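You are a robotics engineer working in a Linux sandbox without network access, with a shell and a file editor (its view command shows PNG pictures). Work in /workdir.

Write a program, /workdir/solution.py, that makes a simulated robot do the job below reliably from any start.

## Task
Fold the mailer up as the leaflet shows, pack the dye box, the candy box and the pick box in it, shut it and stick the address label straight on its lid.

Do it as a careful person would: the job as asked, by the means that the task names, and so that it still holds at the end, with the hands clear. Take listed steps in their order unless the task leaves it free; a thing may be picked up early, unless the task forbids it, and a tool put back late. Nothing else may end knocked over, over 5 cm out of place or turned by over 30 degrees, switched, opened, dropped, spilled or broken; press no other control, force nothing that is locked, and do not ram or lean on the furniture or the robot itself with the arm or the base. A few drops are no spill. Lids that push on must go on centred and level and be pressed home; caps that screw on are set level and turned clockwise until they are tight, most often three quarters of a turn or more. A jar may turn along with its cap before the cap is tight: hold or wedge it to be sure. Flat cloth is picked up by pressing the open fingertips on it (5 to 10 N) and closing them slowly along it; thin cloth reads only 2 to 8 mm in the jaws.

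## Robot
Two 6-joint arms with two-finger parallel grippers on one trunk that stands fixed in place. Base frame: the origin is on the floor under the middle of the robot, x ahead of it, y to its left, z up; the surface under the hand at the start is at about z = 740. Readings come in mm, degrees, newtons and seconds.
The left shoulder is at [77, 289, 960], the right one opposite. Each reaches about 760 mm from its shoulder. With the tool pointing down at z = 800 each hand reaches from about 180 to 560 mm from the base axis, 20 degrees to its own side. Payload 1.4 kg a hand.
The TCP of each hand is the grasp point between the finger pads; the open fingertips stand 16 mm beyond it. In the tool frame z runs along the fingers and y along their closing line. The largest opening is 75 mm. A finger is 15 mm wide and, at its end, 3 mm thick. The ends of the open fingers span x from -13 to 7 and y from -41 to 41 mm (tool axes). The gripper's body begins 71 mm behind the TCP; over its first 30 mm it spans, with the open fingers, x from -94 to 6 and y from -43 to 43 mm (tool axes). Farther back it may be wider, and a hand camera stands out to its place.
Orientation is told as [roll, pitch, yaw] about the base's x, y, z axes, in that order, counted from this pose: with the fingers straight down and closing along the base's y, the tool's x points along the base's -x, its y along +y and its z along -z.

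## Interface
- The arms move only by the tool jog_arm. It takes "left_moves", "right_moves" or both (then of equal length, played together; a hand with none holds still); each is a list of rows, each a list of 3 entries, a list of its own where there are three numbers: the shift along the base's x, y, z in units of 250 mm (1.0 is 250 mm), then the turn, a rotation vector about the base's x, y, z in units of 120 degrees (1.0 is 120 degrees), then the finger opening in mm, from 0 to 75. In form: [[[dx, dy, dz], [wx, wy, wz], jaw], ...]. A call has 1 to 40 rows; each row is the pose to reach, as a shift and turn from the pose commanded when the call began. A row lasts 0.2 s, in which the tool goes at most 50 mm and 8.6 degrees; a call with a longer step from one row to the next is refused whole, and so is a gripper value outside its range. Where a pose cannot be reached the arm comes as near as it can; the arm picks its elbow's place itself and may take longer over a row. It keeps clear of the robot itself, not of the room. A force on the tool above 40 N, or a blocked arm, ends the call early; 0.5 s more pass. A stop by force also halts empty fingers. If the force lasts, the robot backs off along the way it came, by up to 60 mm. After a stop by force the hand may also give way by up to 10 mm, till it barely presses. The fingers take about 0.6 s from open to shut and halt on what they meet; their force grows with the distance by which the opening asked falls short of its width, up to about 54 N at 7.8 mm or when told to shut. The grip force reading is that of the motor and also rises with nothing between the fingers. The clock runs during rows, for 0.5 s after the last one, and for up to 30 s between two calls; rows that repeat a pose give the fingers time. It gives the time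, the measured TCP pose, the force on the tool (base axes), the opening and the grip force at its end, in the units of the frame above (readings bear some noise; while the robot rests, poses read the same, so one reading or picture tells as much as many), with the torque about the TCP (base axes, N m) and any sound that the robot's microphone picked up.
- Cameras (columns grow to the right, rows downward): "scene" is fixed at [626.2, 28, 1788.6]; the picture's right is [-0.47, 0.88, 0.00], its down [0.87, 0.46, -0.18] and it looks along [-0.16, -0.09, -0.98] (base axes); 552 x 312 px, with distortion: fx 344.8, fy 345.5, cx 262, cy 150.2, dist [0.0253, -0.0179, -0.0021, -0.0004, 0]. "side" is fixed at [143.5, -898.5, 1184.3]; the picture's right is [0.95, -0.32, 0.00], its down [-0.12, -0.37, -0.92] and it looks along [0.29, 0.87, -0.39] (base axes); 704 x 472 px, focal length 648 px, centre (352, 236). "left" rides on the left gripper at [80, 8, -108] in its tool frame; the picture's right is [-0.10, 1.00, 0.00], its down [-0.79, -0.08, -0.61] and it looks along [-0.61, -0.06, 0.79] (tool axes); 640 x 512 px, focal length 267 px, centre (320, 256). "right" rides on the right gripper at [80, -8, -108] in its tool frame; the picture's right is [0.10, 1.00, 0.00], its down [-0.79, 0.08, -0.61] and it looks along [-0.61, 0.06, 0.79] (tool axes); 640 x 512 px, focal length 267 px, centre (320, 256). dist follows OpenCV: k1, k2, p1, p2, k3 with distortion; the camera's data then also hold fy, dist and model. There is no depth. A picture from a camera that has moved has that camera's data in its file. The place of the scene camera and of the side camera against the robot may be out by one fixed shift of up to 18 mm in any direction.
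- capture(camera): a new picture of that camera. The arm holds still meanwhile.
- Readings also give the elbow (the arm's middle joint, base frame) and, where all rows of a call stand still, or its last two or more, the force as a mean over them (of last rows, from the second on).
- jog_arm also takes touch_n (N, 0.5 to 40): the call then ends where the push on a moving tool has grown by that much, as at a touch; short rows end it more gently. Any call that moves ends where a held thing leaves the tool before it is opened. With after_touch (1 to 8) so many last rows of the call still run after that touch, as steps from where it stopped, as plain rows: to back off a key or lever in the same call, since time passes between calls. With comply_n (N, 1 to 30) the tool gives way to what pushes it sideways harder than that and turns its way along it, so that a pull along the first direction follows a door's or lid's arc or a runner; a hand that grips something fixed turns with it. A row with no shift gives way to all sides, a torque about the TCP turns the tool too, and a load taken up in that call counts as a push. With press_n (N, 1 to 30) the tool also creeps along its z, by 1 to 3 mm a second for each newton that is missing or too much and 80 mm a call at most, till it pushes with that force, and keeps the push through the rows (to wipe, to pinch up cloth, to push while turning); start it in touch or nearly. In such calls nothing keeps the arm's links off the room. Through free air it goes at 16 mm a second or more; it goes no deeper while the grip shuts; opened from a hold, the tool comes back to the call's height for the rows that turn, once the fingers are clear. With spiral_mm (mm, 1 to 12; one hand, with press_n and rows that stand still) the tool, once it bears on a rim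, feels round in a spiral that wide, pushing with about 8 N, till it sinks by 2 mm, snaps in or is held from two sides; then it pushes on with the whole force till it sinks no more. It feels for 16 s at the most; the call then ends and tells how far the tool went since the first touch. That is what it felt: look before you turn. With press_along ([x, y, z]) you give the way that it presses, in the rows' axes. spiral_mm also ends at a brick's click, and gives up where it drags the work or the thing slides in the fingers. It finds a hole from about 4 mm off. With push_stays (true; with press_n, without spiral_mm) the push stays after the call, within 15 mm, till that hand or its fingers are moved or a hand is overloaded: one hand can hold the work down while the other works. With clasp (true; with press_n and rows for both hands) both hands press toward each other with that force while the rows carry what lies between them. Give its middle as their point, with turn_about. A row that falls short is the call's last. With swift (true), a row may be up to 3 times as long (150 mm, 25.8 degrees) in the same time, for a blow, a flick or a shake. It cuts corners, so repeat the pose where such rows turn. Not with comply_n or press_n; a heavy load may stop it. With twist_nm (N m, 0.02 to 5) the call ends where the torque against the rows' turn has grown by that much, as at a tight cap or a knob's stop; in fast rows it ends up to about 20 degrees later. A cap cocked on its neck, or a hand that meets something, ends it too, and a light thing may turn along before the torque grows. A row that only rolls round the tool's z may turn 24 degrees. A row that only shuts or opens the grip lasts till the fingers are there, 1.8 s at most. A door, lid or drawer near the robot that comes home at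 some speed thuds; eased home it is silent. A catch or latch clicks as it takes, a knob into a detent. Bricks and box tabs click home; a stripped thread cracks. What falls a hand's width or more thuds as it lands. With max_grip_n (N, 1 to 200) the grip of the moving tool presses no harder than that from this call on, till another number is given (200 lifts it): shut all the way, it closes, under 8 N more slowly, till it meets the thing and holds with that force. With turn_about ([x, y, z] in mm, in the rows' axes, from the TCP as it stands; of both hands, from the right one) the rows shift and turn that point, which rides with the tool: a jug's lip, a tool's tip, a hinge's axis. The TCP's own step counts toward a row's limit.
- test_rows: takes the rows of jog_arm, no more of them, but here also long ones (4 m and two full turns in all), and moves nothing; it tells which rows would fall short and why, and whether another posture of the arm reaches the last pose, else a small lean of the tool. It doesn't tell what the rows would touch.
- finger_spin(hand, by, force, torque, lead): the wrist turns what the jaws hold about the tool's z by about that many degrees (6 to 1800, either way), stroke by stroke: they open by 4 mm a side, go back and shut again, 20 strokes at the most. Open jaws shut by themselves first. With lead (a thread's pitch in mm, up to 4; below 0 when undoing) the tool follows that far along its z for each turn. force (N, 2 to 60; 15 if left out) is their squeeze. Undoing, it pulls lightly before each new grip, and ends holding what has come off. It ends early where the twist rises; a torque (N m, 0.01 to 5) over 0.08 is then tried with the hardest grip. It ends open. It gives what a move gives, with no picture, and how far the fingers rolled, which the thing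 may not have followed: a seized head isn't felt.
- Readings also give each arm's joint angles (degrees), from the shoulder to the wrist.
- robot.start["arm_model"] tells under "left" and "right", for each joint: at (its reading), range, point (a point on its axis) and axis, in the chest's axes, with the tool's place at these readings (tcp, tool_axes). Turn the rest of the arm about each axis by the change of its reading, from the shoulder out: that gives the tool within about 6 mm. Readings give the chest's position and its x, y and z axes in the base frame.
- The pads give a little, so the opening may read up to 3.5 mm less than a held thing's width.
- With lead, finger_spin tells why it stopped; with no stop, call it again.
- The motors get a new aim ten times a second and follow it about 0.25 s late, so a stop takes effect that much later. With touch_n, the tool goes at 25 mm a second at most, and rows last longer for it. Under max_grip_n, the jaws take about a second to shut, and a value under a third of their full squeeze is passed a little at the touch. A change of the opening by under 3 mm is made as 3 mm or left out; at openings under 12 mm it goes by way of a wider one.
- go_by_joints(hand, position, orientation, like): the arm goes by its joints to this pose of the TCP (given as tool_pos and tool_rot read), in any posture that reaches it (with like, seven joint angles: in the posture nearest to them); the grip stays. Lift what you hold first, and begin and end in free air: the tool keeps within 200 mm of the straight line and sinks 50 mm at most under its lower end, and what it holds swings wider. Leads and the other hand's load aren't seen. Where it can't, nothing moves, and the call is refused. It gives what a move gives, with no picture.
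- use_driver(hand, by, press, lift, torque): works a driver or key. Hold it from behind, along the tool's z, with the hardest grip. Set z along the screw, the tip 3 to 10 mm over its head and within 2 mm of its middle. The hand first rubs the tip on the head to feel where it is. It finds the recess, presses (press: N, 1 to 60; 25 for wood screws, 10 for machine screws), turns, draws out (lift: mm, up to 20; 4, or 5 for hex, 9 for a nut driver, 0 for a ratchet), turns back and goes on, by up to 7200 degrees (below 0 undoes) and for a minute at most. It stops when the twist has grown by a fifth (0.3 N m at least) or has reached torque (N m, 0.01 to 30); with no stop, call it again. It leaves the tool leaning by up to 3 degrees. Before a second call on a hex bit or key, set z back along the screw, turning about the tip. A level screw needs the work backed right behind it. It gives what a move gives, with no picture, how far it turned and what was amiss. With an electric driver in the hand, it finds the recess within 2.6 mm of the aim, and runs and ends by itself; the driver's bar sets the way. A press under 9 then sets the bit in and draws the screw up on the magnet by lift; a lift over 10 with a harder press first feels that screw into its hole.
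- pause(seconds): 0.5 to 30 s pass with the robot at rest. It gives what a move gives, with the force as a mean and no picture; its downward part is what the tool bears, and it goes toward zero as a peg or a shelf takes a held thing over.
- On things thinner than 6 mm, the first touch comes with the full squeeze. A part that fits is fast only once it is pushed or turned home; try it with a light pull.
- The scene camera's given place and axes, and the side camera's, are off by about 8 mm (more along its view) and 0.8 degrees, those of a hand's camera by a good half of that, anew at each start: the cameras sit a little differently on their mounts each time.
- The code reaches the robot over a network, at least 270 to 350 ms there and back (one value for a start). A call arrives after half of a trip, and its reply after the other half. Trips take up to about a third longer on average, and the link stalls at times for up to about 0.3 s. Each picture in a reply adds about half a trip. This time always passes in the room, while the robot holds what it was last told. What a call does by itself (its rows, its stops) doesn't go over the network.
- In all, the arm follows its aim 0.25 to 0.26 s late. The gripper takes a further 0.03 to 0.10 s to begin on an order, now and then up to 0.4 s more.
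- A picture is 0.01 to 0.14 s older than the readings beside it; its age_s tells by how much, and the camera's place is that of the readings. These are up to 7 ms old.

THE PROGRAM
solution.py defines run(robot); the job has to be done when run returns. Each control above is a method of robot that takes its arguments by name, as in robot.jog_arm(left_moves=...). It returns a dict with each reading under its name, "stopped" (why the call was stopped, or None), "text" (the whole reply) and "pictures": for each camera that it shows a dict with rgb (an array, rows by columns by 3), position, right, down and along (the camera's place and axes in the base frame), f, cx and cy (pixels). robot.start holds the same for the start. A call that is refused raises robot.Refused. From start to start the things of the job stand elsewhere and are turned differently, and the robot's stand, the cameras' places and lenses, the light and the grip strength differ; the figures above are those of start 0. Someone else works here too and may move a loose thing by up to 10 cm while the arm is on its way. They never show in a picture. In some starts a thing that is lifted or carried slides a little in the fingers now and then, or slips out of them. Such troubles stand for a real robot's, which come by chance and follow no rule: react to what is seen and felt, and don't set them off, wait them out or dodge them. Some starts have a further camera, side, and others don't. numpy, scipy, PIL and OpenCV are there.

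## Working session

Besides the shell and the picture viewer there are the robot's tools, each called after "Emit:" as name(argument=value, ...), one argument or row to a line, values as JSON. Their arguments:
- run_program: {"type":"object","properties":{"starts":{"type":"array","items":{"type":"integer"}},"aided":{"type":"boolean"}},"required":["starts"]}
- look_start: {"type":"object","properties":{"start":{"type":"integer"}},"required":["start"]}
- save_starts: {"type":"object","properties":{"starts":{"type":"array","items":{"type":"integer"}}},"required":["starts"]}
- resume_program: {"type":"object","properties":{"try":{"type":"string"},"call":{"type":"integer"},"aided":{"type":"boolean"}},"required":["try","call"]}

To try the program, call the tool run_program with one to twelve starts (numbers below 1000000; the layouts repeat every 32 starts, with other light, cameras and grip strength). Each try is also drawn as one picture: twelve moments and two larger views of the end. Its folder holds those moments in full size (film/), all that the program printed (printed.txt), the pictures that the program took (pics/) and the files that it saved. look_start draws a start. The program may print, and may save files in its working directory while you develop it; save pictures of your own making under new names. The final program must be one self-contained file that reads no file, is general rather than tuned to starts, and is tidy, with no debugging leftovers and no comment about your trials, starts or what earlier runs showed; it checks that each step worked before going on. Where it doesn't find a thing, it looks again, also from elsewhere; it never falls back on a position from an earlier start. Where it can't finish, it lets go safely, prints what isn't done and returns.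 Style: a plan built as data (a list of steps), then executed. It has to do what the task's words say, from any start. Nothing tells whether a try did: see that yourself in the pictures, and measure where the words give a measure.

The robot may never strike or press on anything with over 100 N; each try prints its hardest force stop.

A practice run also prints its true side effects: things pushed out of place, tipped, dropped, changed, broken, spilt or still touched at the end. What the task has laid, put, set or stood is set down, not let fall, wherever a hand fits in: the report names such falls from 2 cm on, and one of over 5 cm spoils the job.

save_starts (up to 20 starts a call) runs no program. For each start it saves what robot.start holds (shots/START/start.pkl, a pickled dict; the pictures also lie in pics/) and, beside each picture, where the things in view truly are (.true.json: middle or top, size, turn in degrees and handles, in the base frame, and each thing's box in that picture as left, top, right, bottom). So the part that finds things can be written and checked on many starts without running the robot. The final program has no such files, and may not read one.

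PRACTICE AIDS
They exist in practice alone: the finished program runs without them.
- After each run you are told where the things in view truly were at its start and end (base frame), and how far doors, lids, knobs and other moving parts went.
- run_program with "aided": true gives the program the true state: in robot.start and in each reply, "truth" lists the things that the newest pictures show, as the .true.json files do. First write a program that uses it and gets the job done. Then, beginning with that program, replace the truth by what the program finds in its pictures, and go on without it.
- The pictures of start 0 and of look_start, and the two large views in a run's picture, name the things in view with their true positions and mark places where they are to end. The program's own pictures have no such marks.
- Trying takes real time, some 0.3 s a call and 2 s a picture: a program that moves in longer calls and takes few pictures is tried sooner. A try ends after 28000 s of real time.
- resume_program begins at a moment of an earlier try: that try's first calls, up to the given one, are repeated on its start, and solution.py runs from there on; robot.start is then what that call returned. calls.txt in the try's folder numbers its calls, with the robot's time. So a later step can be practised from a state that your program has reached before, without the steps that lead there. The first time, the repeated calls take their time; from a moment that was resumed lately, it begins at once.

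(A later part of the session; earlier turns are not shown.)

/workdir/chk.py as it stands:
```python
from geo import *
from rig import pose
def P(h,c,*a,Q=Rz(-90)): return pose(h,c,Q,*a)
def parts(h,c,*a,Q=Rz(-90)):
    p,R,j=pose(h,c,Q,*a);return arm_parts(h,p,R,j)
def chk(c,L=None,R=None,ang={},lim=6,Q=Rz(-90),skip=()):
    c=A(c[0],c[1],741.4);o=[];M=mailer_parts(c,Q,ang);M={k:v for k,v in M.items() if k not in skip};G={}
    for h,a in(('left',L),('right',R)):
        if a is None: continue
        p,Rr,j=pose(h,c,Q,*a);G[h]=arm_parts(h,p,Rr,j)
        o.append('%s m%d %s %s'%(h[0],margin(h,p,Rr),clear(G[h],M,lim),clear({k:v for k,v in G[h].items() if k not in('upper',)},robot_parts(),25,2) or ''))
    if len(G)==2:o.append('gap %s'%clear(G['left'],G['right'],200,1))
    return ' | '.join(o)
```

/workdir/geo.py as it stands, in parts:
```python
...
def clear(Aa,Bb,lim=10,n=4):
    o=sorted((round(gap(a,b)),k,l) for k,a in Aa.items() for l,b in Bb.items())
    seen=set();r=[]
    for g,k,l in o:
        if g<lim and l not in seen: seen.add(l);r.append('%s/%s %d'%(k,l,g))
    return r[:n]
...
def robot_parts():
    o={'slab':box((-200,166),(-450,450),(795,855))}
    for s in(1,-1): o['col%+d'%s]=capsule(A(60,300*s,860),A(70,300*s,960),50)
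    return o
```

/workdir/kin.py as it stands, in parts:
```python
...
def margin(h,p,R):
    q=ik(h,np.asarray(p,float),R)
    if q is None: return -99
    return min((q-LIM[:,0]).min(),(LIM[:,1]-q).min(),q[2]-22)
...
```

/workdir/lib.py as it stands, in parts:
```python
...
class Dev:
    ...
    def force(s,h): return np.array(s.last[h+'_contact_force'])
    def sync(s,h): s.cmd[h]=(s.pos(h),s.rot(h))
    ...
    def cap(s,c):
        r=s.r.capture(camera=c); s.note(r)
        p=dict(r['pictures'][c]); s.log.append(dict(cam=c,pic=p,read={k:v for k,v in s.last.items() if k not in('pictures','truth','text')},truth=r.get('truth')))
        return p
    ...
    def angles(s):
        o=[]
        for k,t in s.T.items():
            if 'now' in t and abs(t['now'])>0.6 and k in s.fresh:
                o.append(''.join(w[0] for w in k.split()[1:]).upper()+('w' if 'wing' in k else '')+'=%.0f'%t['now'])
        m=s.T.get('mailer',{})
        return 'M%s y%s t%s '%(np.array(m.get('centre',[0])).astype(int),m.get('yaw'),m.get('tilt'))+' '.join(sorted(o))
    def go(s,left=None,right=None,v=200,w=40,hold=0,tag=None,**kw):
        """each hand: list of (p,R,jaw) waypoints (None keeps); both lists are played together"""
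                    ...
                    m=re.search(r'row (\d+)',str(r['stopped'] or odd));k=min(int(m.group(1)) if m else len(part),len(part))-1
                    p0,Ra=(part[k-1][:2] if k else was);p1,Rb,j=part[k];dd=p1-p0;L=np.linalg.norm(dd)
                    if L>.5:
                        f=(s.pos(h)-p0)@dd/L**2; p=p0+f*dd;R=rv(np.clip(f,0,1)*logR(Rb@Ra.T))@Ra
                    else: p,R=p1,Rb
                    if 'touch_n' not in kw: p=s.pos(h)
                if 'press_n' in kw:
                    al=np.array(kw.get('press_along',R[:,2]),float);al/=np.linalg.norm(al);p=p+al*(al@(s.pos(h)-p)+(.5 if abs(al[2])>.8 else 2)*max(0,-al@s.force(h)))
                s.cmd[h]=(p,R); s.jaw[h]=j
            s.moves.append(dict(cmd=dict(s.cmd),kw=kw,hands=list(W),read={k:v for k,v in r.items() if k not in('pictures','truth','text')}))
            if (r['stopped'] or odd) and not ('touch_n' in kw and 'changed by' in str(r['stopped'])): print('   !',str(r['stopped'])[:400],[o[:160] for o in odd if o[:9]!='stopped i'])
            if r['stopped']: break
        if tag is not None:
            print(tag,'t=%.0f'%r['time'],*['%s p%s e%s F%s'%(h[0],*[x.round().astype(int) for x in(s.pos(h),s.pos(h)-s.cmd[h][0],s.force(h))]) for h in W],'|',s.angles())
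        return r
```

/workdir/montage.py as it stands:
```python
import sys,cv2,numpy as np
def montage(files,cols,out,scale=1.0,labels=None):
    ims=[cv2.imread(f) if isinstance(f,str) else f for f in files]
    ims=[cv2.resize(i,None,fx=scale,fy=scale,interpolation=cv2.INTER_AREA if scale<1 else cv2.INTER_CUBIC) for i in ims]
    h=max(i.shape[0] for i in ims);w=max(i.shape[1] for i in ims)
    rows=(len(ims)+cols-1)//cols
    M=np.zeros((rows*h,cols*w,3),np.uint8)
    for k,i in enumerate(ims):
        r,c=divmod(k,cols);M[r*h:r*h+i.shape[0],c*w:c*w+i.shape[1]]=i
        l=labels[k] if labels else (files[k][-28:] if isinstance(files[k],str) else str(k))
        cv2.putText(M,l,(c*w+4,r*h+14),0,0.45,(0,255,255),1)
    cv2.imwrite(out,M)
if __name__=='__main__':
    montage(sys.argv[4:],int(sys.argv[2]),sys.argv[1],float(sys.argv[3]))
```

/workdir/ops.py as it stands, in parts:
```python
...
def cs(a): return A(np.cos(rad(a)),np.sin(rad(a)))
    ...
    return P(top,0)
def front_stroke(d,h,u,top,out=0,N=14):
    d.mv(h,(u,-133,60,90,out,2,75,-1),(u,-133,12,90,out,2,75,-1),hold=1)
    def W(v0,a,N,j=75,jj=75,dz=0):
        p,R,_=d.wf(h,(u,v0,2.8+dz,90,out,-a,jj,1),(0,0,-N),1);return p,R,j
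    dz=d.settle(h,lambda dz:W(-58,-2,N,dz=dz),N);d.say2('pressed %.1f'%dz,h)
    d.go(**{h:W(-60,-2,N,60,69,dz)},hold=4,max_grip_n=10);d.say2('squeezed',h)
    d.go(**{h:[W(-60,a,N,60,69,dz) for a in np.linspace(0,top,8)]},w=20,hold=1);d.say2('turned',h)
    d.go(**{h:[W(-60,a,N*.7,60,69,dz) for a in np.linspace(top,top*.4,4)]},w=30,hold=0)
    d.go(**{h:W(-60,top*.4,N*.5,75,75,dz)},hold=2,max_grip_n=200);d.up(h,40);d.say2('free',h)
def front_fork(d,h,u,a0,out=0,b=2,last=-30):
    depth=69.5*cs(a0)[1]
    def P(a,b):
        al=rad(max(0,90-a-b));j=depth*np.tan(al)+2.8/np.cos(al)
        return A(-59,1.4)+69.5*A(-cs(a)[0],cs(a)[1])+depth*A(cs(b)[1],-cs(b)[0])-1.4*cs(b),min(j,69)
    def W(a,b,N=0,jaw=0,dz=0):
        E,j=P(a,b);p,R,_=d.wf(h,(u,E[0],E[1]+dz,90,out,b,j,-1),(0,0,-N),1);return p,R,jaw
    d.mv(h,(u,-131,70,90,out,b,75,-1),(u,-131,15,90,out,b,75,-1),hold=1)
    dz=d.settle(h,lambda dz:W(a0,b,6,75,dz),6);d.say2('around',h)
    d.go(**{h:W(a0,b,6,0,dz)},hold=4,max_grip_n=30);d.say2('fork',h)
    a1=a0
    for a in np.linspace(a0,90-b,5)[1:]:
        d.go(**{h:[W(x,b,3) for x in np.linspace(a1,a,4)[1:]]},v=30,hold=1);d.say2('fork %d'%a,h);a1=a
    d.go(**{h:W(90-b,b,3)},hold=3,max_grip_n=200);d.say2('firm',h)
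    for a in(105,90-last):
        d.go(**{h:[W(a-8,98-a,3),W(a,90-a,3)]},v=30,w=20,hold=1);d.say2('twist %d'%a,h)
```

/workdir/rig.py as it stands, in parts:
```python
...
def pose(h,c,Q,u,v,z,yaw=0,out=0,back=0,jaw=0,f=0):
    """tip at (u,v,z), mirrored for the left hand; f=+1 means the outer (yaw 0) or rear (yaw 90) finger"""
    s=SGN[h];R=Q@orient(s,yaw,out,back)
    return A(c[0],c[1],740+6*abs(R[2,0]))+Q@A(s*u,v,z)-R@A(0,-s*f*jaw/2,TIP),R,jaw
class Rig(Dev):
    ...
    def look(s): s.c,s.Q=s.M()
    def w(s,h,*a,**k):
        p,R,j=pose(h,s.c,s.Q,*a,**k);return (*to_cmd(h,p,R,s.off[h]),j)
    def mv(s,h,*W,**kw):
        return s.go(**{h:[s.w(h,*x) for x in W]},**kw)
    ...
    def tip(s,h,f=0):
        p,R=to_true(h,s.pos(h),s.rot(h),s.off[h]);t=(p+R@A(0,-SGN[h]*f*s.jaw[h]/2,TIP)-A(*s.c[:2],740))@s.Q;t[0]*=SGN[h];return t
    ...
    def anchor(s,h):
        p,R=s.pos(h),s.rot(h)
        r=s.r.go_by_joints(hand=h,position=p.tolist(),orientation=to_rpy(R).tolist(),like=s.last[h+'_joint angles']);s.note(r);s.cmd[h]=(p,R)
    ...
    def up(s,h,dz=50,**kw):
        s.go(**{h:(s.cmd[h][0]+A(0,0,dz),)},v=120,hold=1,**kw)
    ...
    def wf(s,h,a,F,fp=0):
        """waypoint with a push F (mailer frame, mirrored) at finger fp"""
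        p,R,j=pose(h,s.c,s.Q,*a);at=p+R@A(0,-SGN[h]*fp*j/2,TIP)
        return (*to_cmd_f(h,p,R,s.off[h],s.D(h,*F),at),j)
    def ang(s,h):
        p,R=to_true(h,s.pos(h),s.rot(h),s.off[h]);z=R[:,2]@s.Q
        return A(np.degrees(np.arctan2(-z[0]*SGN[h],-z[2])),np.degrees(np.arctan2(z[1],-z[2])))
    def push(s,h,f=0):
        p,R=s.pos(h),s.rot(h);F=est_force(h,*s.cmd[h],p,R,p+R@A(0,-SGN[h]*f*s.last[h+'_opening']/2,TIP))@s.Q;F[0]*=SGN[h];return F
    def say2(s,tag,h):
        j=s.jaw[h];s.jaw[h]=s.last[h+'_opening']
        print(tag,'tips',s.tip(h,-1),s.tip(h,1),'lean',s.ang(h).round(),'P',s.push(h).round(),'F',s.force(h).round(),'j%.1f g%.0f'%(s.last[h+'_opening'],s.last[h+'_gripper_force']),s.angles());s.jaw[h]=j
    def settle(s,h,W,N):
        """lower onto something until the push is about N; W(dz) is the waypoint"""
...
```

Emit:
resume_program(
  try="036_start28",
  call=28,
  aided=true,
)

```text
start 28: the program ran to its end; ended at 280 s after 121 calls; force stops 7, the hardest at 62 N; side effects: none; picture: runs/047_start28/film.png
truly, at the start (base frame, mm): mailer middle [398.0, -48.0, 741.0], turned -91.0 degrees; dye box middle [297.0, 176.0, 748.0], turned -103.0 degrees; mailer inside top [402.0, -48.0, 743.0], turned -91.0 degrees; candy box middle [419.0, 259.0, 748.0], turned -114.0 degrees; pick box middle [312.0, -389.0, 748.0], turned 175.0 degrees; address label middle [557.0, -285.0, 815.0], turned -121.0 degrees; mailer left front ear middle [308.0, 79.0, 741.0], turned to -0.0 degrees (shut 90.0, open 0.0); mailer right front ear middle [303.0, -173.0, 741.0], turned to -0.0 degrees (shut 90.0, open 0.0); mailer right outer wall middle [396.0, -187.0, 741.0], turned to -0.0 degrees (shut 90.0, open 0.0); mailer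 right wall top middle [395.0, -225.0, 741.0], turned to 0.0 degrees (shut 90.0, open 0.0); mailer left wall top middle [401.0, 128.0, 741.0], turned to 0.0 degrees (shut 90.0, open 0.0); mailer left outer wall middle [400.0, 90.0, 741.0], turned to -0.0 degrees (shut 90.0, open 0.0); mailer right inner wall middle [395.0, -263.0, 741.0], turned to 0.0 degrees (shut 90.0, open 0.0); mailer left inner wall middle [402.0, 166.0, 741.0], turned to 0.0 degrees (shut 90.0, open 0.0); mailer right back ear middle [489.0, -176.0, 741.0], turned to 0.0 degrees (shut 90.0, open 0.0); mailer front wall middle [304.0, -47.0, 741.0], turned to 0.0 degrees (shut 90.0, open 0.0)
truly, at the end (base frame, mm): mailer middle [392.0, -5.0, 742.0], turned -96.0 degrees; dye box middle [284.0, 262.0, 748.0], turned -90.0 degrees; mailer inside top [396.0, -5.0, 743.0], turned -96.0 degrees; candy box middle [512.0, 267.0, 748.0], turned -1.0 degrees; pick box middle [312.0, -389.0, 748.0], turned 175.0 degrees; address label middle [557.0, -285.0, 815.0], turned -121.0 degrees; mailer right front ear middle [286.0, -120.0, 742.0], turned to 0.0 degrees (shut 90.0, open 0.0); mailer front wall middle [299.0, 5.0, 742.0], turned to 0.0 degrees (shut 90.0, open 0.0); mailer right outer wall middle [377.0, -142.0, 742.0], turned to 0.2 degrees (shut 90.0, open 0.0); mailer right wall top middle [373.0, -180.0, 742.0], turned to -0.0 degrees (shut 90.0, open 0.0); mailer right inner wall middle [369.0, -218.0, 742.0], turned to -0.0 degrees (shut 90.0, open 0.0); mailer left inner wall middle [414.0, 209.0, 742.0], turned to -0.0 degrees (shut 90.0, open 0.0); mailer left wall top middle [410.0, 171.0, 742.0], turned to -0.0 degrees (shut 90.0, open 0.0); mailer left outer wall middle [406.0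, 133.0, 742.0], turned to 0.0 degrees (shut 90.0, open 0.0); fresh egg middle [390.0, 356.0, 772.0], turned -90.0 degrees; fresh egg middle [318.0, 356.0, 772.0], turned -90.0 degrees
truly, parts that move: mailer left front ear turns from 90 (shut) to 0 (open) degrees: -0 at the start, -0 to -0 on the way, 0 at the end; mailer right front ear turns from 90 (shut) to 0 (open) degrees: -0 at the start, -0 to 0.2 on the way, 0 at the end; mailer right outer wall turns from 90 (shut) to 0 (open) degrees: -0 at the start, -0 to 0.2 on the way, 0.2 at the end; mailer right wall top turns from 90 (shut) to 0 (open) degrees: 0 at the start, 0 to 0 on the way, -0 at the end; mailer left wall top turns from 90 (shut) to 0 (open) degrees: 0 at the start, 0 to 0 on the way, -0 at the end; mailer left outer wall turns from 90 (shut) to 0 (open) degrees: -0 at the start, -0 to 0.1 on the way, 0 at the end; mailer right inner wall turns from 90 (shut) to 0 (open) degrees: 0 at the start, 0 to 0 on the way, -0 at the end; mailer left inner wall turns from 90 (shut) to 0 (open) degrees: 0 at the start, 0 to 0 on the way, -0 at the end
 1.2] P-22 F22 j70.2 g8 -> j60.0 g0 M[391  -4 742] y-92.0 t0 
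out0 b1.5 dz-1.1 [-134.4   -0.1] [-59.4   1.4] P-21 F22 j69.6 g6 -> j69.3 g9 M[391  -5 741] y-93.0 t0 FW=12
out0 b3.0 dz0.7 [-136.5   -0.3] [-61.5   1.5] P-21 F19 j69.3 g5 -> j66.7 g7 M[391  -6 741] y-93.0 t0 FW=13
out0 b4.5 dz2.0 [-136.8   -0.4] [-61.9   3. ] P-22 F21 j64.4 g10 -> j64.1 g10 M[390  -7 741] y-94.0 t0 FW=13
out0 b6.0 dz3.1 [-139.    -0.9] [-64.1   3.9] P-24 F25 j61.8 g1 -> j61.5 g0 M[391  -8 742] y-94.0 t0 
out0 b7.5 dz4.9 [-138.1   -0.9] [-63.4   5.9] P-25 F25 j61.5 g0 -> j61.5 g0 M[395  -7 741] y-94.0 t0 
out25 b-1.5 dz0.7 [-135.1    6.2] [-60.2   3.1] P-23 F26 j60.6 g0 -> j60.6 g0 M[398  -7 742] y-94.0 t0 
out25 b0.0 dz1.1 [-136.5    4.5] [-61.5   3.1] P-22 F28 j60.3 g7 -> j58.6 g0 M[398  -7 742] y-94.0 t0 
out25 b1.5 dz2.0 [-136.5    3.3] [-61.5   3.6] P-23 F26 j66.1 g6 -> j65.8 g10 M[399  -7 741] y-94.0 t0 FW=11
out25 b3.0 dz2.0 [-138.2    0.9] [-63.2   2.9] P-24 F30 j72.8 g5 -> j61.8 g0 M[400  -7 742] y-95.0 t0 
out25 b4.5 dz4.9 [-139.     1.6] [-64.1   4.6] P-24 F29 j70.2 g4 -> j60.3 g0 M[396  -6 742] y-95.0 t0 
out25 b6.0 dz5.0 [-141.6   -0.2] [-66.8   3.8] P-26 F30 j63.8 g5 -> j59.4 g0 M[391  -6 742] y-96.0 t0 
   ! stopped in row 7 (right hand): the force on the tool passed its limit at 48 N (the readings are from after the stop); the commanded pose is now the measured one []
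   ! stopped in row 5 (right hand): the force on the tool passed its limit at 62 N (the readings are from after the stop); the commanded pose is now the measured one []
   ! stopped in row 4 (right hand): the force on the tool passed its limit at 47 N (the readings are from after the stop); the commanded pose is now the measured one []
   ! stopped in row 4 (right hand): the force on the tool passed its limit at 55 N (the readings are from after the stop); the commanded pose is now the measured one []
   ! stopped in row 2 (right hand): the force on the tool passed its limit at 55 N (the readings are from after the stop); the commanded pose is now the measured one []
   ! stopped in row 3 (right hand): the force on the tool passed its limit at 56 N (the readings are from after the stop); the commanded pose is now the measured one []
out25 b7.5 dz-10.0 [-144.4    1.1] [-69.6   5.8] P4 F6 j69.6 g5 -> j63.8 g7 M[392  -5 742] y-96.0 t0 
   ! stopped in row 3 (right hand): the force on the tool passed its limit at 60 N (the readings are from after the stop); the commanded pose is now the measured one []
```

```bash
cd /workdir; python - <<'E'
s=open('lib.py').read()
s=s.replace("                s.cmd[h]=(p,R); s.jaw[h]=j\n","                s.cmd[h]=(p,R); s.jaw[h]=j\n                if 'now the measured' in str(r['stopped']): s.sync(h)\n").replace("[:400]","[:90]")
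open('lib.py','w').write(s)
s=open('ops.py').read();a=s.index('def front_stroke');b=s.index('def front_fork')
s=s[:a]+'''def front_stroke(d,h,u,top,out=0,N=18,b=3):
    d.mv(h,(u,-130,60,90,0,b,75,-1),(u,-130,12,90,0,b,75,-1),hold=1)
    def W(v0,a,N,fp,j=75,jj=75,dz=0):
        p,R,_=d.wf(h,(u,v0,2.8+dz,90,out*np.clip((a-8)/(top-8),0,1),-a,jj,1),(0,0,-N),fp);return p,R,j
    dz=d.settle(h,lambda dz:W(-54,-b,N,0,dz=dz-1),N)-1;d.say2('pressed %.1f'%dz,h)
    d.go(**{h:W(-56,-b,N,0,60,70,dz)},hold=5,max_grip_n=10);d.say2('squeezed',h)
    d.go(**{h:[W(-56,a,N*.8,1,60,70,dz) for a in np.linspace(-b,top,9)]},w=20,hold=1);d.say2('turned',h)
    d.go(**{h:[W(-56,a,N*.6,1,60,70,dz) for a in np.linspace(top,top*.4,4)]},w=30,hold=0)
    d.go(**{h:W(-56,top*.4,N*.5,1,75,75,dz)},hold=2,max_grip_n=200);d.up(h,40);d.say2('free',h)
'''+s[b:]
s=s.replace("E,j=P(a,b);p,R,_=d.wf(h,(u,E[0],E[1]+dz,90,out,b,j,-1)","E,j=P(a,b);p,R,_=d.wf(h,(u,E[0]+4,E[1]+dz,90,out*np.clip((a-90)/(-last),0,1),b,j,-1)").replace("(u,-131,70,90,out,b,75,-1),(u,-131,15,90,out,b,75,-1)","(u,-129,70,90,0,b,75,-1),(u,-129,15,90,0,b,75,-1)")
open('ops.py','w').write(s)
E
cat > solution.py <<'E'
import sys; sys.path.insert(0,'/workdir')
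from ops import *
def run(robot):
    d=Rig(robot);d.cap('side');d.look();h='right';d.anchor(h);d.anchor('left')
    d.mv('left',(230,0,150))
    front_stroke(d,h,75,42,25);d.cap('side');d.look()
    front_stroke(d,h,75,42,25);d.cap('side');d.look()
    front_fork(d,h,75,d.T['mailer front wall']['now'],out=25,last=-40);d.cap('side')
E
```

```text
(no output)
```

Emit:
resume_program(
  try="036_start28",
  call=28,
  aided=true,
)

```text
start 28: the program ran to its end; ended at 134 s after 35 calls; force stops 0; side effects: none; picture: runs/048_start28/film.png
truly, at the start (base frame, mm): mailer middle [398.0, -48.0, 741.0], turned -91.0 degrees; dye box middle [297.0, 176.0, 748.0], turned -103.0 degrees; mailer inside top [402.0, -48.0, 743.0], turned -91.0 degrees; candy box middle [419.0, 259.0, 748.0], turned -114.0 degrees; pick box middle [312.0, -389.0, 748.0], turned 175.0 degrees; address label middle [557.0, -285.0, 815.0], turned -121.0 degrees; mailer left front ear middle [308.0, 79.0, 741.0], turned to -0.0 degrees (shut 90.0, open 0.0); mailer right front ear middle [303.0, -173.0, 741.0], turned to -0.0 degrees (shut 90.0, open 0.0); mailer right outer wall middle [396.0, -187.0, 741.0], turned to -0.0 degrees (shut 90.0, open 0.0); mailer right wall top middle [395.0, -225.0, 741.0], turned to 0.0 degrees (shut 90.0, open 0.0); mailer left wall top middle [401.0, 128.0, 741.0], turned to 0.0 degrees (shut 90.0, open 0.0); mailer left outer wall middle [400.0, 90.0, 741.0], turned to -0.0 degrees (shut 90.0, open 0.0); mailer right inner wall middle [395.0, -263.0, 741.0], turned to 0.0 degrees (shut 90.0, open 0.0); mailer left inner wall middle [402.0, 166.0, 741.0], turned to 0.0 degrees (shut 90.0, open 0.0); mailer right back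 ear middle [489.0, -176.0, 741.0], turned to 0.0 degrees (shut 90.0, open 0.0); mailer front wall middle [304.0, -47.0, 741.0], turned to 0.0 degrees (shut 90.0, open 0.0)
truly, at the end (base frame, mm): mailer middle [400.0, -5.0, 741.0], turned -91.0 degrees; dye box middle [284.0, 262.0, 748.0], turned -90.0 degrees; mailer inside top [404.0, -5.0, 743.0], turned -91.0 degrees; candy box middle [512.0, 267.0, 748.0], turned -1.0 degrees; pick box middle [312.0, -389.0, 748.0], turned 175.0 degrees; address label middle [557.0, -285.0, 815.0], turned -121.0 degrees; mailer right outer wall middle [396.0, -143.0, 742.0], turned to 0.1 degrees (shut 90.0, open 0.0); mailer right front ear middle [304.0, -129.0, 747.0], turned to 0.0 degrees (shut 90.0, open 0.0); mailer right wall top middle [395.0, -181.0, 742.0], turned to -0.1 degrees (shut 90.0, open 0.0); mailer right back ear middle [489.0, -133.0, 742.0], turned to 0.0 degrees (shut 90.0, open 0.0); mailer front wall middle [306.0, -2.0, 747.0], turned to 9.0 degrees (shut 90.0, open 0.0); mailer right inner wall middle [394.0, -219.0, 742.0], turned to -0.1 degrees (shut 90.0, open 0.0); mailer back wall middle [494.0, -7.0, 741.0], turned to 0.0 degrees (shut 90.0, open 0.0); mailer left inner wall middle [405.0, 210.0, 742.0], turned to -0.0 degrees (shut 90.0, open 0.0); mailer left wall top middle [404.0, 172.0, 742.0], turned to -0.0 degrees (shut 90.0, open 0.0); mailer left outer wall middle [403.0, 134.0, 742.0], turned to 0.0 degrees (shut 90.0, open 0.0)
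truly, parts that move: mailer left front ear turns from 90 (shut) to 0 (open) degrees: -0 at the start, -0 to -0 on the way, -0 at the end; mailer right front ear turns from 90 (shut) to 0 (open) degrees: -0 at the start, -0 to -0 on the way, 0 at the end; mailer right outer wall turns from 90 (shut) to 0 (open) degrees: -0 at the start, -0 to 0.3 on the way, 0.1 at the end; mailer right wall top turns from 90 (shut) to 0 (open) degrees: 0 at the start, -0.1 to 0 on the way, -0.1 at the end; mailer left wall top turns from 90 (shut) to 0 (open) degrees: 0 at the start, 0 to 0 on the way, -0 at the end; mailer left outer wall turns from 90 (shut) to 0 (open) degrees: -0 at the start, -0 to 0.1 on the way, 0 at the end; mailer right inner wall turns from 90 (shut) to 0 (open) degrees: 0 at the start, -0.1 to 0 on the way, -0.1 at the end; mailer left inner wall turns from 90 (shut) to 0 (open) degrees: 0 at the start, 0 to 0 on the way, -0 at the end
pressed 0.6 tips [  76.6 -135.9   -0.5] [ 77.2 -61.2   1.7] lean [-0.  2.] P [ -1.   2. -18.] F [-4.  1. 20.] j74.8 g0 M[392  -4 742] y-92.0 t0 
squeezed tips [  76.6 -132.2   -0.4] [ 77.1 -62.9   1.8] lean [-0.  2.] P [ -1.   2. -19.] F [-2. -2. 17.] j69.3 g7 M[391  -4 742] y-92.0 t0 
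turned tips [  92.4 -106.5   42.5] [ 84.2 -62.    3.6] lean [ 27. -44.] P [-1.  2. -8.] F [-6. -0.  6.] j59.7 g0 M[393  -5 742] y-92.0 t0 FW=4
free tips [  76.2 -130.3   60. ] [ 74.7 -58.7  37.6] lean [  7. -18.] P [1. 1. 5.] F [ 1.  0. -2.] j75.1 g0 M[392  -4 742] y-93.0 t0 FW=4
pressed 0.5 tips [  77.3 -135.4   -0.4] [ 76.8 -60.7   1.8] lean [-0.  2.] P [ -1.   2. -18.] F [-2.  3. 21.] j74.8 g0 M[392  -4 742] y-93.0 t0 FW=4
squeezed tips [  77.2 -131.4   -0.5] [ 76.9 -62.4   1.7] lean [-0.  2.] P [ -1.   2. -18.] F [-2.  0. 21.] j69.0 g6 M[390  -5 742] y-93.0 t0 FW=4
turned tips [  92.5 -107.3   43.4] [ 84.2 -61.8   3.7] lean [ 27. -44.] P [-2.  2. -8.] F [-5. -0.  6.] j60.9 g0 M[391  -5 742] y-92.0 t0 FW=6
free tips [  76.1 -129.8   59.2] [ 74.2 -58.1  36.8] lean [  7. -18.] P [1. 1. 7.] F [ 1.  1. -1.] j75.1 g0 M[391  -5 742] y-92.0 t0 FW=6
around tips [  75.9 -132.1    1.7] [ 75.1 -57.3   3.1] lean [0. 1.] P [-0.  1. -7.] F [0. 1. 8.] j74.8 g0 M[391  -5 742] y-92.0 t0 FW=6
fork tips [  77.4 -124.9    5.5] [ 77.9 -76.5   5.4] lean [-1. -0.] P [ -1.   4. -18.] F [-7.  2. 17.] j48.4 g27 M[394  -5 742] y-92.0 t0 FW=10
fork 26 tips [  74.5 -113.6   23. ] [  74.5 -107.2   23.2] lean [0. 2.] P [ 0. -1.  4.] F [ 0.  0. -2.] j6.4 g0 M[400  -5 741] y-91.0 t0 FW=9
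fork 46 tips [  75.6 -101.3   40.8] [  75.6 -101.3   40.8] lean [0. 2.] P [ 0. -2.  9.] F [-0.  1. -2.] j0.0 g6 M[400  -5 741] y-91.0 t0 FW=9
fork 67 tips [ 73.9 -81.5  57.6] [ 73.9 -81.5  57.6] lean [0. 2.] P [ 1. -1. -0.] F [-3. -3.  1.] j0.0 g6 M[400  -5 741] y-91.0 t0 FW=9
fork 88 tips [ 74.2 -58.   63.4] [ 74.2 -58.   63.4] lean [0. 2.] P [ 0. -0. -2.] F [-4. -2.  0.] j0.0 g6 M[400  -5 741] y-91.0 t0 FW=9
firm tips [ 74.2 -57.9  63.4] [ 74.2 -57.9  63.4] lean [0. 2.] P [ 0. -0. -2.] F [-4. -2.  0.] j0.0 g6 M[400  -5 741] y-91.0 t0 FW=9
twist 105 tips [ 76.8 -36.   61.8] [ 76.8 -36.   61.8] lean [  9. -14.] P [ 0. -2. -1.] F [-4. -2.  0.] j0.0 g6 M[400  -5 741] y-91.0 t0 FW=9
twist 130 tips [ 77.9 -12.7  46.7] [ 77.9 -12.7  46.7] lean [ 27. -40.] P [ 1. -3.  5.] F [-7. -2.  0.] j0.0 g6 M[400  -5 741] y-91.0 t0 FW=9
```

```bash
cd /workdir; python - <<'E'
s=open('ops.py').read();a=s.index('def front_stroke');b=s.index('def front_fork')
s=s[:a]+'''def front_stroke(d,h,u,top,out=0,N=20,b=3,g=14):
    d.mv(h,(u,-130,60,90,out,b,75,-1),(u,-130,12,90,out,b,75,-1),hold=1)
    def W(v0,a,N,fp,j=75,jj=75,dz=0):
        p,R,_=d.wf(h,(u,v0,2.8+dz,90,out,-a,jj,1),(0,0,-N),fp);return p,R,j
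    dz=d.settle(h,lambda dz:W(-54,-b,N,0,dz=dz-1),N)-1
    d.go(**{h:W(-56,-b,N,0,55,70,dz)},hold=5,max_grip_n=g);d.say2('squeezed',h)
    d.go(**{h:[W(-56,a,N,1,55,70,dz) for a in np.linspace(-b,top,9)]},w=20,hold=1);d.say2('turned',h)
    d.go(**{h:[W(-56,a,N*.6,1,55,70,dz) for a in np.linspace(top,top*.4,4)]},w=30,hold=0)
    d.go(**{h:W(-56,top*.4,N*.5,1,75,75,dz)},hold=2,max_grip_n=200);d.up(h,40);d.cap('side');d.look();print(d.angles())
'''+s[b:]
open('ops.py','w').write(s)
s=open('rig.py').read()
s=s.replace("print(tag,'tips',s.tip(h,-1),s.tip(h,1),'lean',s.ang(h).round(),'P',s.push(h).round(),'F',s.force(h).round(),","I=lambda x:','.join('%.0f'%k for k in x);print(tag,'tips',I(s.tip(h,-1)),I(s.tip(h,1)),'lean',I(s.ang(h)),'P',I(s.push(h)),'F',I(s.force(h)),")
open('rig.py','w').write(s)
E
cat > solution.py <<'E'
import sys; sys.path.insert(0,'/workdir')
from ops import *
def run(robot):
    d=Rig(robot);d.cap('side');d.look();h='right';d.anchor(h);d.anchor('left')
    d.mv('left',(230,0,150))
    for k in range(3): front_stroke(d,h,75,33,8)
    front_fork(d,h,75,d.T['mailer front wall']['now'],out=25,last=-40);d.cap('side')
E
```

```text
(no output)
```

Emit:
resume_program(
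  try="036_start28",
  call=28,
  aided=true,
)

```text
start 28: the program ran to its end; ended at 143 s after 44 calls; force stops 1, the hardest at 40 N; side effects: pk box is still touched; pk box front is still touched; picture: runs/049_start28/film.png
truly, at the start (base frame, mm): mailer middle [398.0, -48.0, 741.0], turned -91.0 degrees; dye box middle [297.0, 176.0, 748.0], turned -103.0 degrees; mailer inside top [402.0, -48.0, 743.0], turned -91.0 degrees; candy box middle [419.0, 259.0, 748.0], turned -114.0 degrees; pick box middle [312.0, -389.0, 748.0], turned 175.0 degrees; address label middle [557.0, -285.0, 815.0], turned -121.0 degrees; mailer left front ear middle [308.0, 79.0, 741.0], turned to -0.0 degrees (shut 90.0, open 0.0); mailer right front ear middle [303.0, -173.0, 741.0], turned to -0.0 degrees (shut 90.0, open 0.0); mailer right outer wall middle [396.0, -187.0, 741.0], turned to -0.0 degrees (shut 90.0, open 0.0); mailer right wall top middle [395.0, -225.0, 741.0], turned to 0.0 degrees (shut 90.0, open 0.0); mailer left wall top middle [401.0, 128.0, 741.0], turned to 0.0 degrees (shut 90.0, open 0.0); mailer left outer wall middle [400.0, 90.0, 741.0], turned to -0.0 degrees (shut 90.0, open 0.0); mailer right inner wall middle [395.0, -263.0, 741.0], turned to 0.0 degrees (shut 90.0, open 0.0); mailer left inner wall middle [402.0, 166.0, 741.0], turned to 0.0 degrees (shut 90.0, open 0.0); mailer right back ear middle [489.0, -176.0, 741.0], turned to 0.0 degrees (shut 90.0, open 0.0); mailer front wall middle [304.0, -47.0, 741.0], turned to 0.0 degrees (shut 90.0, open 0.0)
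truly, at the end (base frame, mm): mailer middle [417.0, -21.0, 796.0], turned -99.0 degrees; dye box middle [276.0, 264.0, 748.0], turned -97.0 degrees; mailer inside top [421.0, -23.0, 797.0], turned -99.0 degrees; candy box middle [512.0, 267.0, 748.0], turned -1.0 degrees; pick box middle [312.0, -389.0, 748.0], turned 175.0 degrees; address label middle [557.0, -285.0, 815.0], turned -121.0 degrees; mailer right front ear middle [356.0, -142.0, 779.0], turned to -12.6 degrees (shut 90.0, open 0.0); mailer right outer wall middle [398.0, -150.0, 751.0], turned to 9.8 degrees (shut 90.0, open 0.0); mailer left inner wall middle [448.0, 176.0, 874.0], turned to -0.0 degrees (shut 90.0, open 0.0); mailer front wall middle [379.0, -26.0, 823.0], turned to 126.9 degrees (shut 90.0, open 0.0); mailer left wall top middle [443.0, 141.0, 860.0], turned to -0.0 degrees (shut 90.0, open 0.0); mailer right wall top middle [392.0, -188.0, 743.0], turned to 7.2 degrees (shut 90.0, open 0.0); mailer right inner wall middle [387.0, -225.0, 743.0], turned to 4.5 degrees (shut 90.0, open 0.0); mailer left outer wall middle [437.0, 106.0, 846.0], turned to -0.3 degrees (shut 90.0, open 0.0); mailer left front ear middle [396.0, 90.0, 868.0], turned to 0.0 degrees (shut 90.0, open 0.0); mailer right back ear middle [491.0, -152.0, 750.0], turned to 4.7 degrees (shut 90.0, open 0.0)
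truly, parts that move: mailer left front ear turns from 90 (shut) to 0 (open) degrees: -0 at the start, -0 to -0 on the way, 0 at the end; mailer right front ear turns from 90 (shut) to 0 (open) degrees: -0 at the start, -12.6 to -0 on the way, -12.6 at the end; mailer right outer wall turns from 90 (shut) to 0 (open) degrees: -0 at the start, -0 to 9.8 on the way, 9.8 at the end; mailer right wall top turns from 90 (shut) to 0 (open) degrees: 0 at the start, -0.3 to 7.5 on the way, 7.2 at the end; mailer left wall top turns from 90 (shut) to 0 (open) degrees: 0 at the start, 0 to 0 on the way, -0 at the end; mailer left outer wall turns from 90 (shut) to 0 (open) degrees: -0 at the start, -0.3 to -0 on the way, -0.3 at the end; mailer right inner wall turns from 90 (shut) to 0 (open) degrees: 0 at the start, -0.3 to 4.5 on the way, 4.5 at the end; mailer left inner wall turns from 90 (shut) to 0 (open) degrees: 0 at the start, 0 to 0 on the way, -0 at the end
squeezed tips 81,-131,-0 82,-64,2 lean 6,2 P -3,2,-21 F -0,1,23 j67.3 g9 M[391  -4 742] y-92.0 t0 
turned tips 84,-118,39 84,-63,2 lean 7,-34 P -3,2,-13 F -5,-2,11 j66.1 g11 M[392  -5 742] y-93.0 t0 FW=36
M[385  -5 742] y-92.0 t0 FW=10
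squeezed tips 80,-130,0 80,-65,2 lean 7,2 P -2,2,-21 F -3,0,24 j65.8 g12 M[384  -5 742] y-92.0 t0 FW=10
turned tips 83,-117,39 82,-63,3 lean 7,-34 P -3,2,-14 F -2,2,12 j64.4 g11 M[385  -6 742] y-93.0 t0 FW=46
M[381  -6 742] y-91.0 t0 FW=20
   ! stopped in row 1 (right hand): the force on the tool passed its limit at 40 N (the reading []
squeezed tips 80,-130,1 79,-61,4 lean 7,2 P 0,0,0 F -2,0,6 j68.7 g1 M[380  -6 742] y-91.0 t0 FW=20
turned tips 84,-114,37 83,-63,3 lean 7,-33 P -3,2,-12 F -3,1,10 j61.2 g10 M[381  -7 742] y-92.0 t0 FW=56
M[373  -8 742] y-91.0 t0 FW=26
around tips 76,-129,2 76,-54,3 lean 0,1 P -0,1,-7 F -4,-1,9 j74.8 g0 M[373  -8 742] y-91.0 t0 FW=26
fork tips 74,-73,5 74,-70,5 lean -0,6 P 0,-7,-4 F 2,0,10 j2.6 g29 M[367  -8 741] y-92.0 t0 FW=82
fork 41 tips 76,-87,14 76,-85,14 lean -0,3 P -1,-4,10 F 1,0,-1 j2.3 g28 M[349  -9 745] y-91.0 t3 BW=3 FW=83
fork 57 tips 76,-84,25 76,-82,25 lean -0,2 P -1,-2,8 F -1,1,-2 j2.3 g28 M[350  -8 752] y-91.0 t7 BW=4 FW=80
fork 72 tips 76,-73,34 76,-71,34 lean -0,2 P -1,-1,5 F -3,-1,-1 j2.3 g28 M[361  -8 759] y-92.0 t10 BW=5 FW=77
fork 88 tips 75,-59,39 75,-56,39 lean -0,2 P -0,-0,-0 F -2,-2,0 j2.3 g28 M[375  -7 763] y-92.0 t11 FW=75
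firm tips 75,-58,39 75,-56,39 lean -0,2 P -0,-0,0 F -2,-1,0 j2.0 g53 M[375  -7 763] y-92.0 t12 FW=76
twist 105 tips 80,-42,38 80,-40,37 lean 8,-13 P -1,-2,1 F -4,-2,2 j2.0 g53 M[392 -10 775] y-93.0 t13 FW=92 RBE=4 RIW=2 ROW=2 RWT=2
twist 130 tips 82,-25,29 81,-24,28 lean 27,-40 P -2,-3,-1 F -4,-0,4 j2.0 g53 M[418 -21 796] y-99.0 t22 FW=127 RBE=4 RFE=-12 RIW=4 ROW=10 RWT=8
```

```bash
cd /workdir; cat > v/t.py <<'E'
import sys; sys.path.insert(0,'/workdir')
from chk import *
for xc in(315,360,405):
  for u in(75,92):
    o=[]
    for out in(0,15,25,35,42):
        ok=[a for a in range(0,91,2) if margin('right',*pose('right',(xc,0),Rz(-90),u,-59,8,90,out,-a,3,0)[:2])>3]
        G=parts('right',(xc,0),u,-59,8,90,out,-50,3,0);G0=parts('right',(xc,0),u,-95,3,90,out,3,75,0)
        o.append((out,ok[-1] if ok else None,int(G['cam'][:,2].min()-740),clear(G0,robot_parts(),40,1)))
    print(xc,u,o)
E
python v/t.py
```

```text
315 75 [(0, 48, 71, ['upper/col-1 -48']), (15, 54, 44, ['upper/col-1 -49']), (25, 56, 23, ['upper/col-1 -48']), (35, 56, 1, ['upper/col-1 -49']), (42, 56, -14, ['upper/col-1 -49'])]
315 92 [(0, 48, 71, ['upper/col-1 -49']), (15, 54, 44, ['upper/col-1 -49']), (25, 56, 23, ['upper/col-1 -48']), (35, 56, 1, ['upper/col-1 -49']), (42, 56, -14, ['upper/col-1 -49'])]
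360 75 [(0, 40, 71, ['upper/col-1 -49']), (15, 46, 44, ['upper/col-1 -50']), (25, 48, 23, ['upper/col-1 -50']), (35, 50, 1, ['upper/col-1 -50']), (42, 50, -14, ['upper/col-1 -50'])]
360 92 [(0, 42, 71, ['upper/col-1 -49']), (15, 46, 44, ['upper/col-1 -50']), (25, 48, 23, ['upper/col-1 -50']), (35, 50, 1, ['upper/col-1 -50']), (42, 50, -14, ['upper/col-1 -50'])]
405 75 [(0, 32, 71, ['upper/col-1 -49']), (15, 38, 44, ['upper/col-1 -50']), (25, 42, 23, ['upper/col-1 -50']), (35, 44, 1, ['upper/col-1 -51']), (42, 44, -14, ['upper/col-1 -51'])]
405 92 [(0, 34, 71, ['upper/col-1 -50']), (15, 40, 44, ['upper/col-1 -50']), (25, 42, 23, ['upper/col-1 -50']), (35, 42, 1, ['upper/col-1 -51']), (42, 42, -14, ['upper/col-1 -51'])]
```

```bash
cd /workdir; cat > ops2.py <<'E'
from rig import *
from ops import drag,move_box,cs,rad,other
def see(d,tag=''):
    d.cap('side');a=d.angles();d.cap('scene');d.look()
    o={k:t['now'] for k,t in d.T.items() if 'now' in t and abs(t['now'])>2}
    m=d.T['mailer'];print('  >',tag,'t=%.0f M%s %s t%s'%(d.last['time'],m['centre'][:2],m['yaw'],m['tilt']),' '.join(sorted(''.join(w[0] for w in k.split()[1:]).upper()+('w' if 'wing' in k else '')+'=%.0f'%x for k,x in o.items())))
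def now(d,k): return d.T['mailer '+k]['now']
def stroke(d,h,at,top,N=18,g=14,tilts=(3,4.2,1.8,5)):
    """at(r,z,a) gives pose arguments (u,v,z,yaw,out,back) of the pressing finger r out from its hinge, turned by a; at.f is that finger"""
    def W(r,a,N,fp,j=75,jj=75,z=2.8):
        p,R,_=d.wf(h,(*at(r,z,a),jj,at.f),(0,0,-N),fp*at.f);return p,R,j
    r0=at.L-75+at.gap;r1=r0+2;jj=70
    for b in tilts:
        d.go(**{h:[W(r0,-b,0,0,z=60),W(r0,-b,0,0,z=16)]},hold=1)
        z=1.8+d.settle(h,lambda dz:W(r0,-b,N,0,z=1.8+dz),N)
        d.go(**{h:W(r1,-b,N,0,55,jj,z)},hold=5,max_grip_n=g);d.say2('squeezed',h)
        d.go(**{h:[W(r1,a,N,1,55,jj,z) for a in np.linspace(-b,top,9)]},w=20,hold=1);d.say2('turned',h)
        ok=d.last[h+'_opening']>58 and d.last[h+'_gripper_force']>4
        d.go(**{h:[W(r1,a,N*.6,1,55,jj,z) for a in np.linspace(top,top*.4,4)]},w=30)
        d.go(**{h:W(r1,top*.4,N*.4,1,75,75,z)},hold=2,max_grip_n=200)
        d.go(**{h:(d.cmd[h][0]-50*d.cmd[h][1][:,2],)},v=120,hold=1);see(d)
        if ok: return True
def site(f,L,gap,fn): fn.f,fn.L,fn.gap=f,L,gap;return fn
FRONT=site(1,69.5,.5,lambda r,z,a:(75,-59-r,z,90,8,-a))
BACK=site(-1,66.5,4.5,lambda r,z,a:(117,59+r,z,90,8,a))
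SIDE_=site(-1,74,2,lambda r,z,a:(173.3+r,0,z,0,-a,0))
def front_twist(d,h,u=75,out=20,top=52,xc=340):
    def W(v,z,b,j,N=0,dv=0):
        p,R,_=d.wf(h,(u,v+dv,z,90,out,b,max(j,3),1),(0,0,-N),1);return p,R,j
    d.go(**{h:[W(-54,70,2,75),W(-54,18,2,75)]},hold=1)
    z=3+d.settle(h,lambda dz:W(-54,3+dz,2,75,6),6);d.say2('around',h)
    p,R,_=W(-57,z+1,0,3,3);d.go(**{h:(p,R,0)},v=30,hold=3,max_grip_n=40);d.say2('squeezed',h)
    d.go(**{h:W(-57,z+1,0,0,3)},hold=2,max_grip_n=200)
    dv=min(0,xc-d.c[0]);d.go(**{h:W(-57,z+1,0,0,0,dv)},v=50)
    H=lambda a:W(-59+z*cs(a)[1]+1.4*cs(a)[0],1.4+z*cs(a)[0],-a,0,2,dv)
    d.go(**{h:[H(a) for a in np.linspace(0,top,7)]},w=20,hold=2);d.say2('twisted',h);d.cap('side');print(d.angles())
    d.go(**{h:[H(a) for a in np.linspace(top,-8,7)]},w=30);d.go(**{h:W(-59,z+1,8,0,0)},v=50,hold=1)
    p,R,_=W(-47,z+3,4,30);d.go(**{h:(p,R,30)},hold=3);d.up(h,90);see(d)
E
cat > solution.py <<'E'
import sys; sys.path.insert(0,'/workdir')
from ops2 import *
def run(robot):
    d=Rig(robot);see(d);h='right';d.anchor(h);d.anchor('left')
    d.mv('left',(230,0,150))
    stroke(d,h,BACK,60);d.mv(h,(117,0,130,90))
    for k in range(2): stroke(d,h,FRONT,33)
    front_twist(d,h)
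E
```

```text
(no output)
```

Emit:
resume_program(
  try="036_start28",
  call=28,
  aided=true,
)

```text
start 28: the program ran to its end; ended at 230 s after 96 calls; force stops 7, the hardest at 61 N; side effects: none; picture: runs/050_start28/film.png
truly, at the start (base frame, mm): mailer middle [398.0, -48.0, 741.0], turned -91.0 degrees; dye box middle [297.0, 176.0, 748.0], turned -103.0 degrees; mailer inside top [402.0, -48.0, 743.0], turned -91.0 degrees; candy box middle [419.0, 259.0, 748.0], turned -114.0 degrees; pick box middle [312.0, -389.0, 748.0], turned 175.0 degrees; address label middle [557.0, -285.0, 815.0], turned -121.0 degrees; mailer left front ear middle [308.0, 79.0, 741.0], turned to -0.0 degrees (shut 90.0, open 0.0); mailer right front ear middle [303.0, -173.0, 741.0], turned to -0.0 degrees (shut 90.0, open 0.0); mailer right outer wall middle [396.0, -187.0, 741.0], turned to -0.0 degrees (shut 90.0, open 0.0); mailer right wall top middle [395.0, -225.0, 741.0], turned to 0.0 degrees (shut 90.0, open 0.0); mailer left wall top middle [401.0, 128.0, 741.0], turned to 0.0 degrees (shut 90.0, open 0.0); mailer left outer wall middle [400.0, 90.0, 741.0], turned to -0.0 degrees (shut 90.0, open 0.0); mailer right inner wall middle [395.0, -263.0, 741.0], turned to 0.0 degrees (shut 90.0, open 0.0); mailer left inner wall middle [402.0, 166.0, 741.0], turned to 0.0 degrees (shut 90.0, open 0.0); mailer right back ear middle [489.0, -176.0, 741.0], turned to 0.0 degrees (shut 90.0, open 0.0); mailer front wall middle [304.0, -47.0, 741.0], turned to 0.0 degrees (shut 90.0, open 0.0)
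truly, at the end (base frame, mm): mailer middle [417.0, -5.0, 742.0], turned -97.0 degrees; dye box middle [284.0, 262.0, 748.0], turned -90.0 degrees; mailer inside top [421.0, -6.0, 743.0], turned -97.0 degrees; candy box middle [512.0, 268.0, 748.0], turned -2.0 degrees; pick box middle [312.0, -389.0, 748.0], turned 175.0 degrees; address label middle [557.0, -285.0, 815.0], turned -121.0 degrees; mailer right front ear middle [319.0, -120.0, 765.0], turned to 1.2 degrees (shut 90.0, open 0.0); mailer front wall middle [334.0, 5.0, 766.0], turned to 44.4 degrees (shut 90.0, open 0.0); mailer right outer wall middle [399.0, -143.0, 742.0], turned to 0.1 degrees (shut 90.0, open 0.0); mailer right wall top middle [394.0, -181.0, 742.0], turned to -0.0 degrees (shut 90.0, open 0.0); mailer left inner wall middle [444.0, 208.0, 742.0], turned to 0.0 degrees (shut 90.0, open 0.0); mailer right inner wall middle [390.0, -218.0, 742.0], turned to -0.0 degrees (shut 90.0, open 0.0); mailer left front ear middle [351.0, 131.0, 765.0], turned to -0.0 degrees (shut 90.0, open 0.0); mailer left wall top middle [440.0, 170.0, 742.0], turned to 0.0 degrees (shut 90.0, open 0.0); fresh egg middle [390.0, 356.0, 772.0], turned -90.0 degrees; mailer left outer wall middle [435.0, 132.0, 742.0], turned to -0.0 degrees (shut 90.0, open 0.0)
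truly, parts that move: mailer left front ear turns from 90 (shut) to 0 (open) degrees: -0 at the start, -0 to -0 on the way, -0 at the end; mailer right front ear turns from 90 (shut) to 0 (open) degrees: -0 at the start, -0 to 1.5 on the way, 1.2 at the end; mailer right outer wall turns from 90 (shut) to 0 (open) degrees: -0 at the start, -0 to 0.7 on the way, 0.1 at the end; mailer right wall top turns from 90 (shut) to 0 (open) degrees: 0 at the start, -0.1 to 0 on the way, -0 at the end; mailer left wall top turns from 90 (shut) to 0 (open) degrees: 0 at the start, 0 to 0 on the way, 0 at the end; mailer left outer wall turns from 90 (shut) to 0 (open) degrees: -0 at the start, -0 to -0 on the way, -0 at the end; mailer right inner wall turns from 90 (shut) to 0 (open) degrees: 0 at the start, -0.1 to 0 on the way, -0 at the end; mailer left inner wall turns from 90 (shut) to 0 (open) degrees: 0 at the start, 0 to 0 on the way, 0 at the end
4,-2,9 j54.8 g0 M[388   0 741] y-93.0 t0 
  >  t=105 M[388.0, 1.0] -94.0 t0 
squeezed tips 120,67,-1 120,122,-2 lean 7,-1 P -1,-2,-14 F 2,2,18 j55.4 g0 M[387   1 742] y-94.0 t0 
turned tips 114,60,3 119,88,50 lean 16,60 P 2,-9,-13 F 4,-2,9 j54.8 g0 M[387   2 742] y-94.0 t0 
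  >  t=126 M[386.0, 3.0] -94.0 t0 
squeezed tips 120,68,-0 120,124,-4 lean 7,-4 P -1,-1,-14 F -3,0,16 j55.7 g0 M[386   3 742] y-94.0 t0 
turned tips 115,59,3 120,87,50 lean 16,60 P 2,-9,-11 F -0,-1,12 j55.1 g0 M[384   5 742] y-95.0 t0 
  >  t=147 M[382.0, 5.0] -96.0 t0 
squeezed tips 81,-132,1 81,-62,3 lean 7,2 P -3,2,-19 F -1,1,20 j69.9 g9 M[381   5 742] y-96.0 t0 
turned tips 85,-108,32 83,-62,3 lean 7,-33 P -3,1,-8 F 2,1,7 j54.5 g0 M[385   4 742] y-97.0 t0 FW=6
  >  t=170 M[379.0, 2.0] -98.0 t0 FW=6
squeezed tips 81,-130,-2 82,-59,3 lean 7,4 P -2,1,-17 F -4,3,19 j71.0 g14 M[379   2 742] y-98.0 t0 FW=6
turned tips 84,-114,39 84,-60,3 lean 7,-33 P -3,0,-13 F -3,1,12 j65.2 g13 M[383   0 742] y-99.0 t0 FW=42
  >  t=190 M[379.0, 2.0] -97.0 t0 FW=14
squeezed tips 81,-130,-0 81,-61,3 lean 7,2 P -2,1,-19 F -2,2,24 j69.0 g10 M[378   2 742] y-97.0 t0 FW=14
turned tips 84,-115,38 84,-62,4 lean 7,-33 P -3,1,-12 F -4,-0,10 j62.6 g12 M[380   0 742] y-98.0 t0 FW=51
  >  t=211 M[375.0, 1.0] -96.0 t0 FW=23
around tips 80,-134,5 80,-59,6 lean 19,1 P -3,1,-9 F 0,-2,7 j74.8 g0 M[375   1 742] y-96.0 t0 FW=23 RBE=1
   ! stopped in row 4 (right hand): the force on the tool passed its limit at 40 N (the reading []
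squeezed tips 77,-119,11 78,-67,10 lean 19,-0 P 0,0,0 F -2,-0,13 j51.9 g18 M[379   0 742] y-98.0 t0 FW=29 RBE=1 ROW=1
   ! stopped in row 2 (right hand): the force on the tool passed its limit at 46 N (the reading []
   ! stopped in row 3 (right hand): the force on the tool passed its limit at 61 N (the reading []
   ! stopped in row 4 (right hand): the force on the tool passed its limit at 57 N (the reading []
twisted tips 73,-53,41 73,-51,41 lean 20,11 P 0,0,0 F -3,-5,20 j2.3 g53 M[397   0 741] y-100.0 t0 FW=79 RBE=1 RFE=2
M[397   0 741] y-100.0 t0 FW=79 RBE=1 RFE=2
   ! stopped in row 5 (right hand): the force on the tool passed its limit at 44 N (the reading []
   ! stopped in row 4 (right hand): the force on the tool passed its limit at 48 N (the reading []
   ! stopped in row 3 (right hand): the force on the tool passed its limit at 43 N (the reading []
   ! stopped in row 3 (right hand): the held thing left the tool; the commanded pose is now the []
  >  t=229 M[417.0, -5.0] -97.0 t0 FW=44
```

```bash
cd /workdir; head -8 runs/050_start28/printed.txt; python montage.py v/m.png 3 0.6 $(ls runs/050_start28/pics/*side.png | sed -n '2p;3p;7p;8p;9p;10p')
```

```text
  >  t=55 M[392.0, -4.0] -92.0 t0 
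squeezed tips 119,64,-1 119,121,-4 lean 7,-3 P -1,-1,-15 F 4,2,18 j57.7 g12 M[391  -4 742] y-92.0 t0 
turned tips 114,59,3 119,87,50 lean 15,60 P 2,-2,-15 F 4,-2,8 j54.8 g0 M[390  -4 742] y-92.0 t0 
  >  t=82 M[391.0, -2.0] -92.0 t0 
squeezed tips 120,68,-1 120,123,-5 lean 7,-3 P -1,-2,-13 F -3,-1,16 j55.4 g1 M[391  -2 742] y-92.0 t0 
turned tips 114,58,3 119,86,50 lean 16,60 P 2,-3,-14 F 4,-2,9 j54.8 g0 M[388   0 741] y-93.0 t0 
  >  t=105 M[388.0, 1.0] -94.0 t0 
squeezed tips 120,67,-1 120,122,-2 lean 7,-1 P -1,-2,-14 F 2,2,18 j55.4 g0 M[387   1 742] y-94.0 t0 
```

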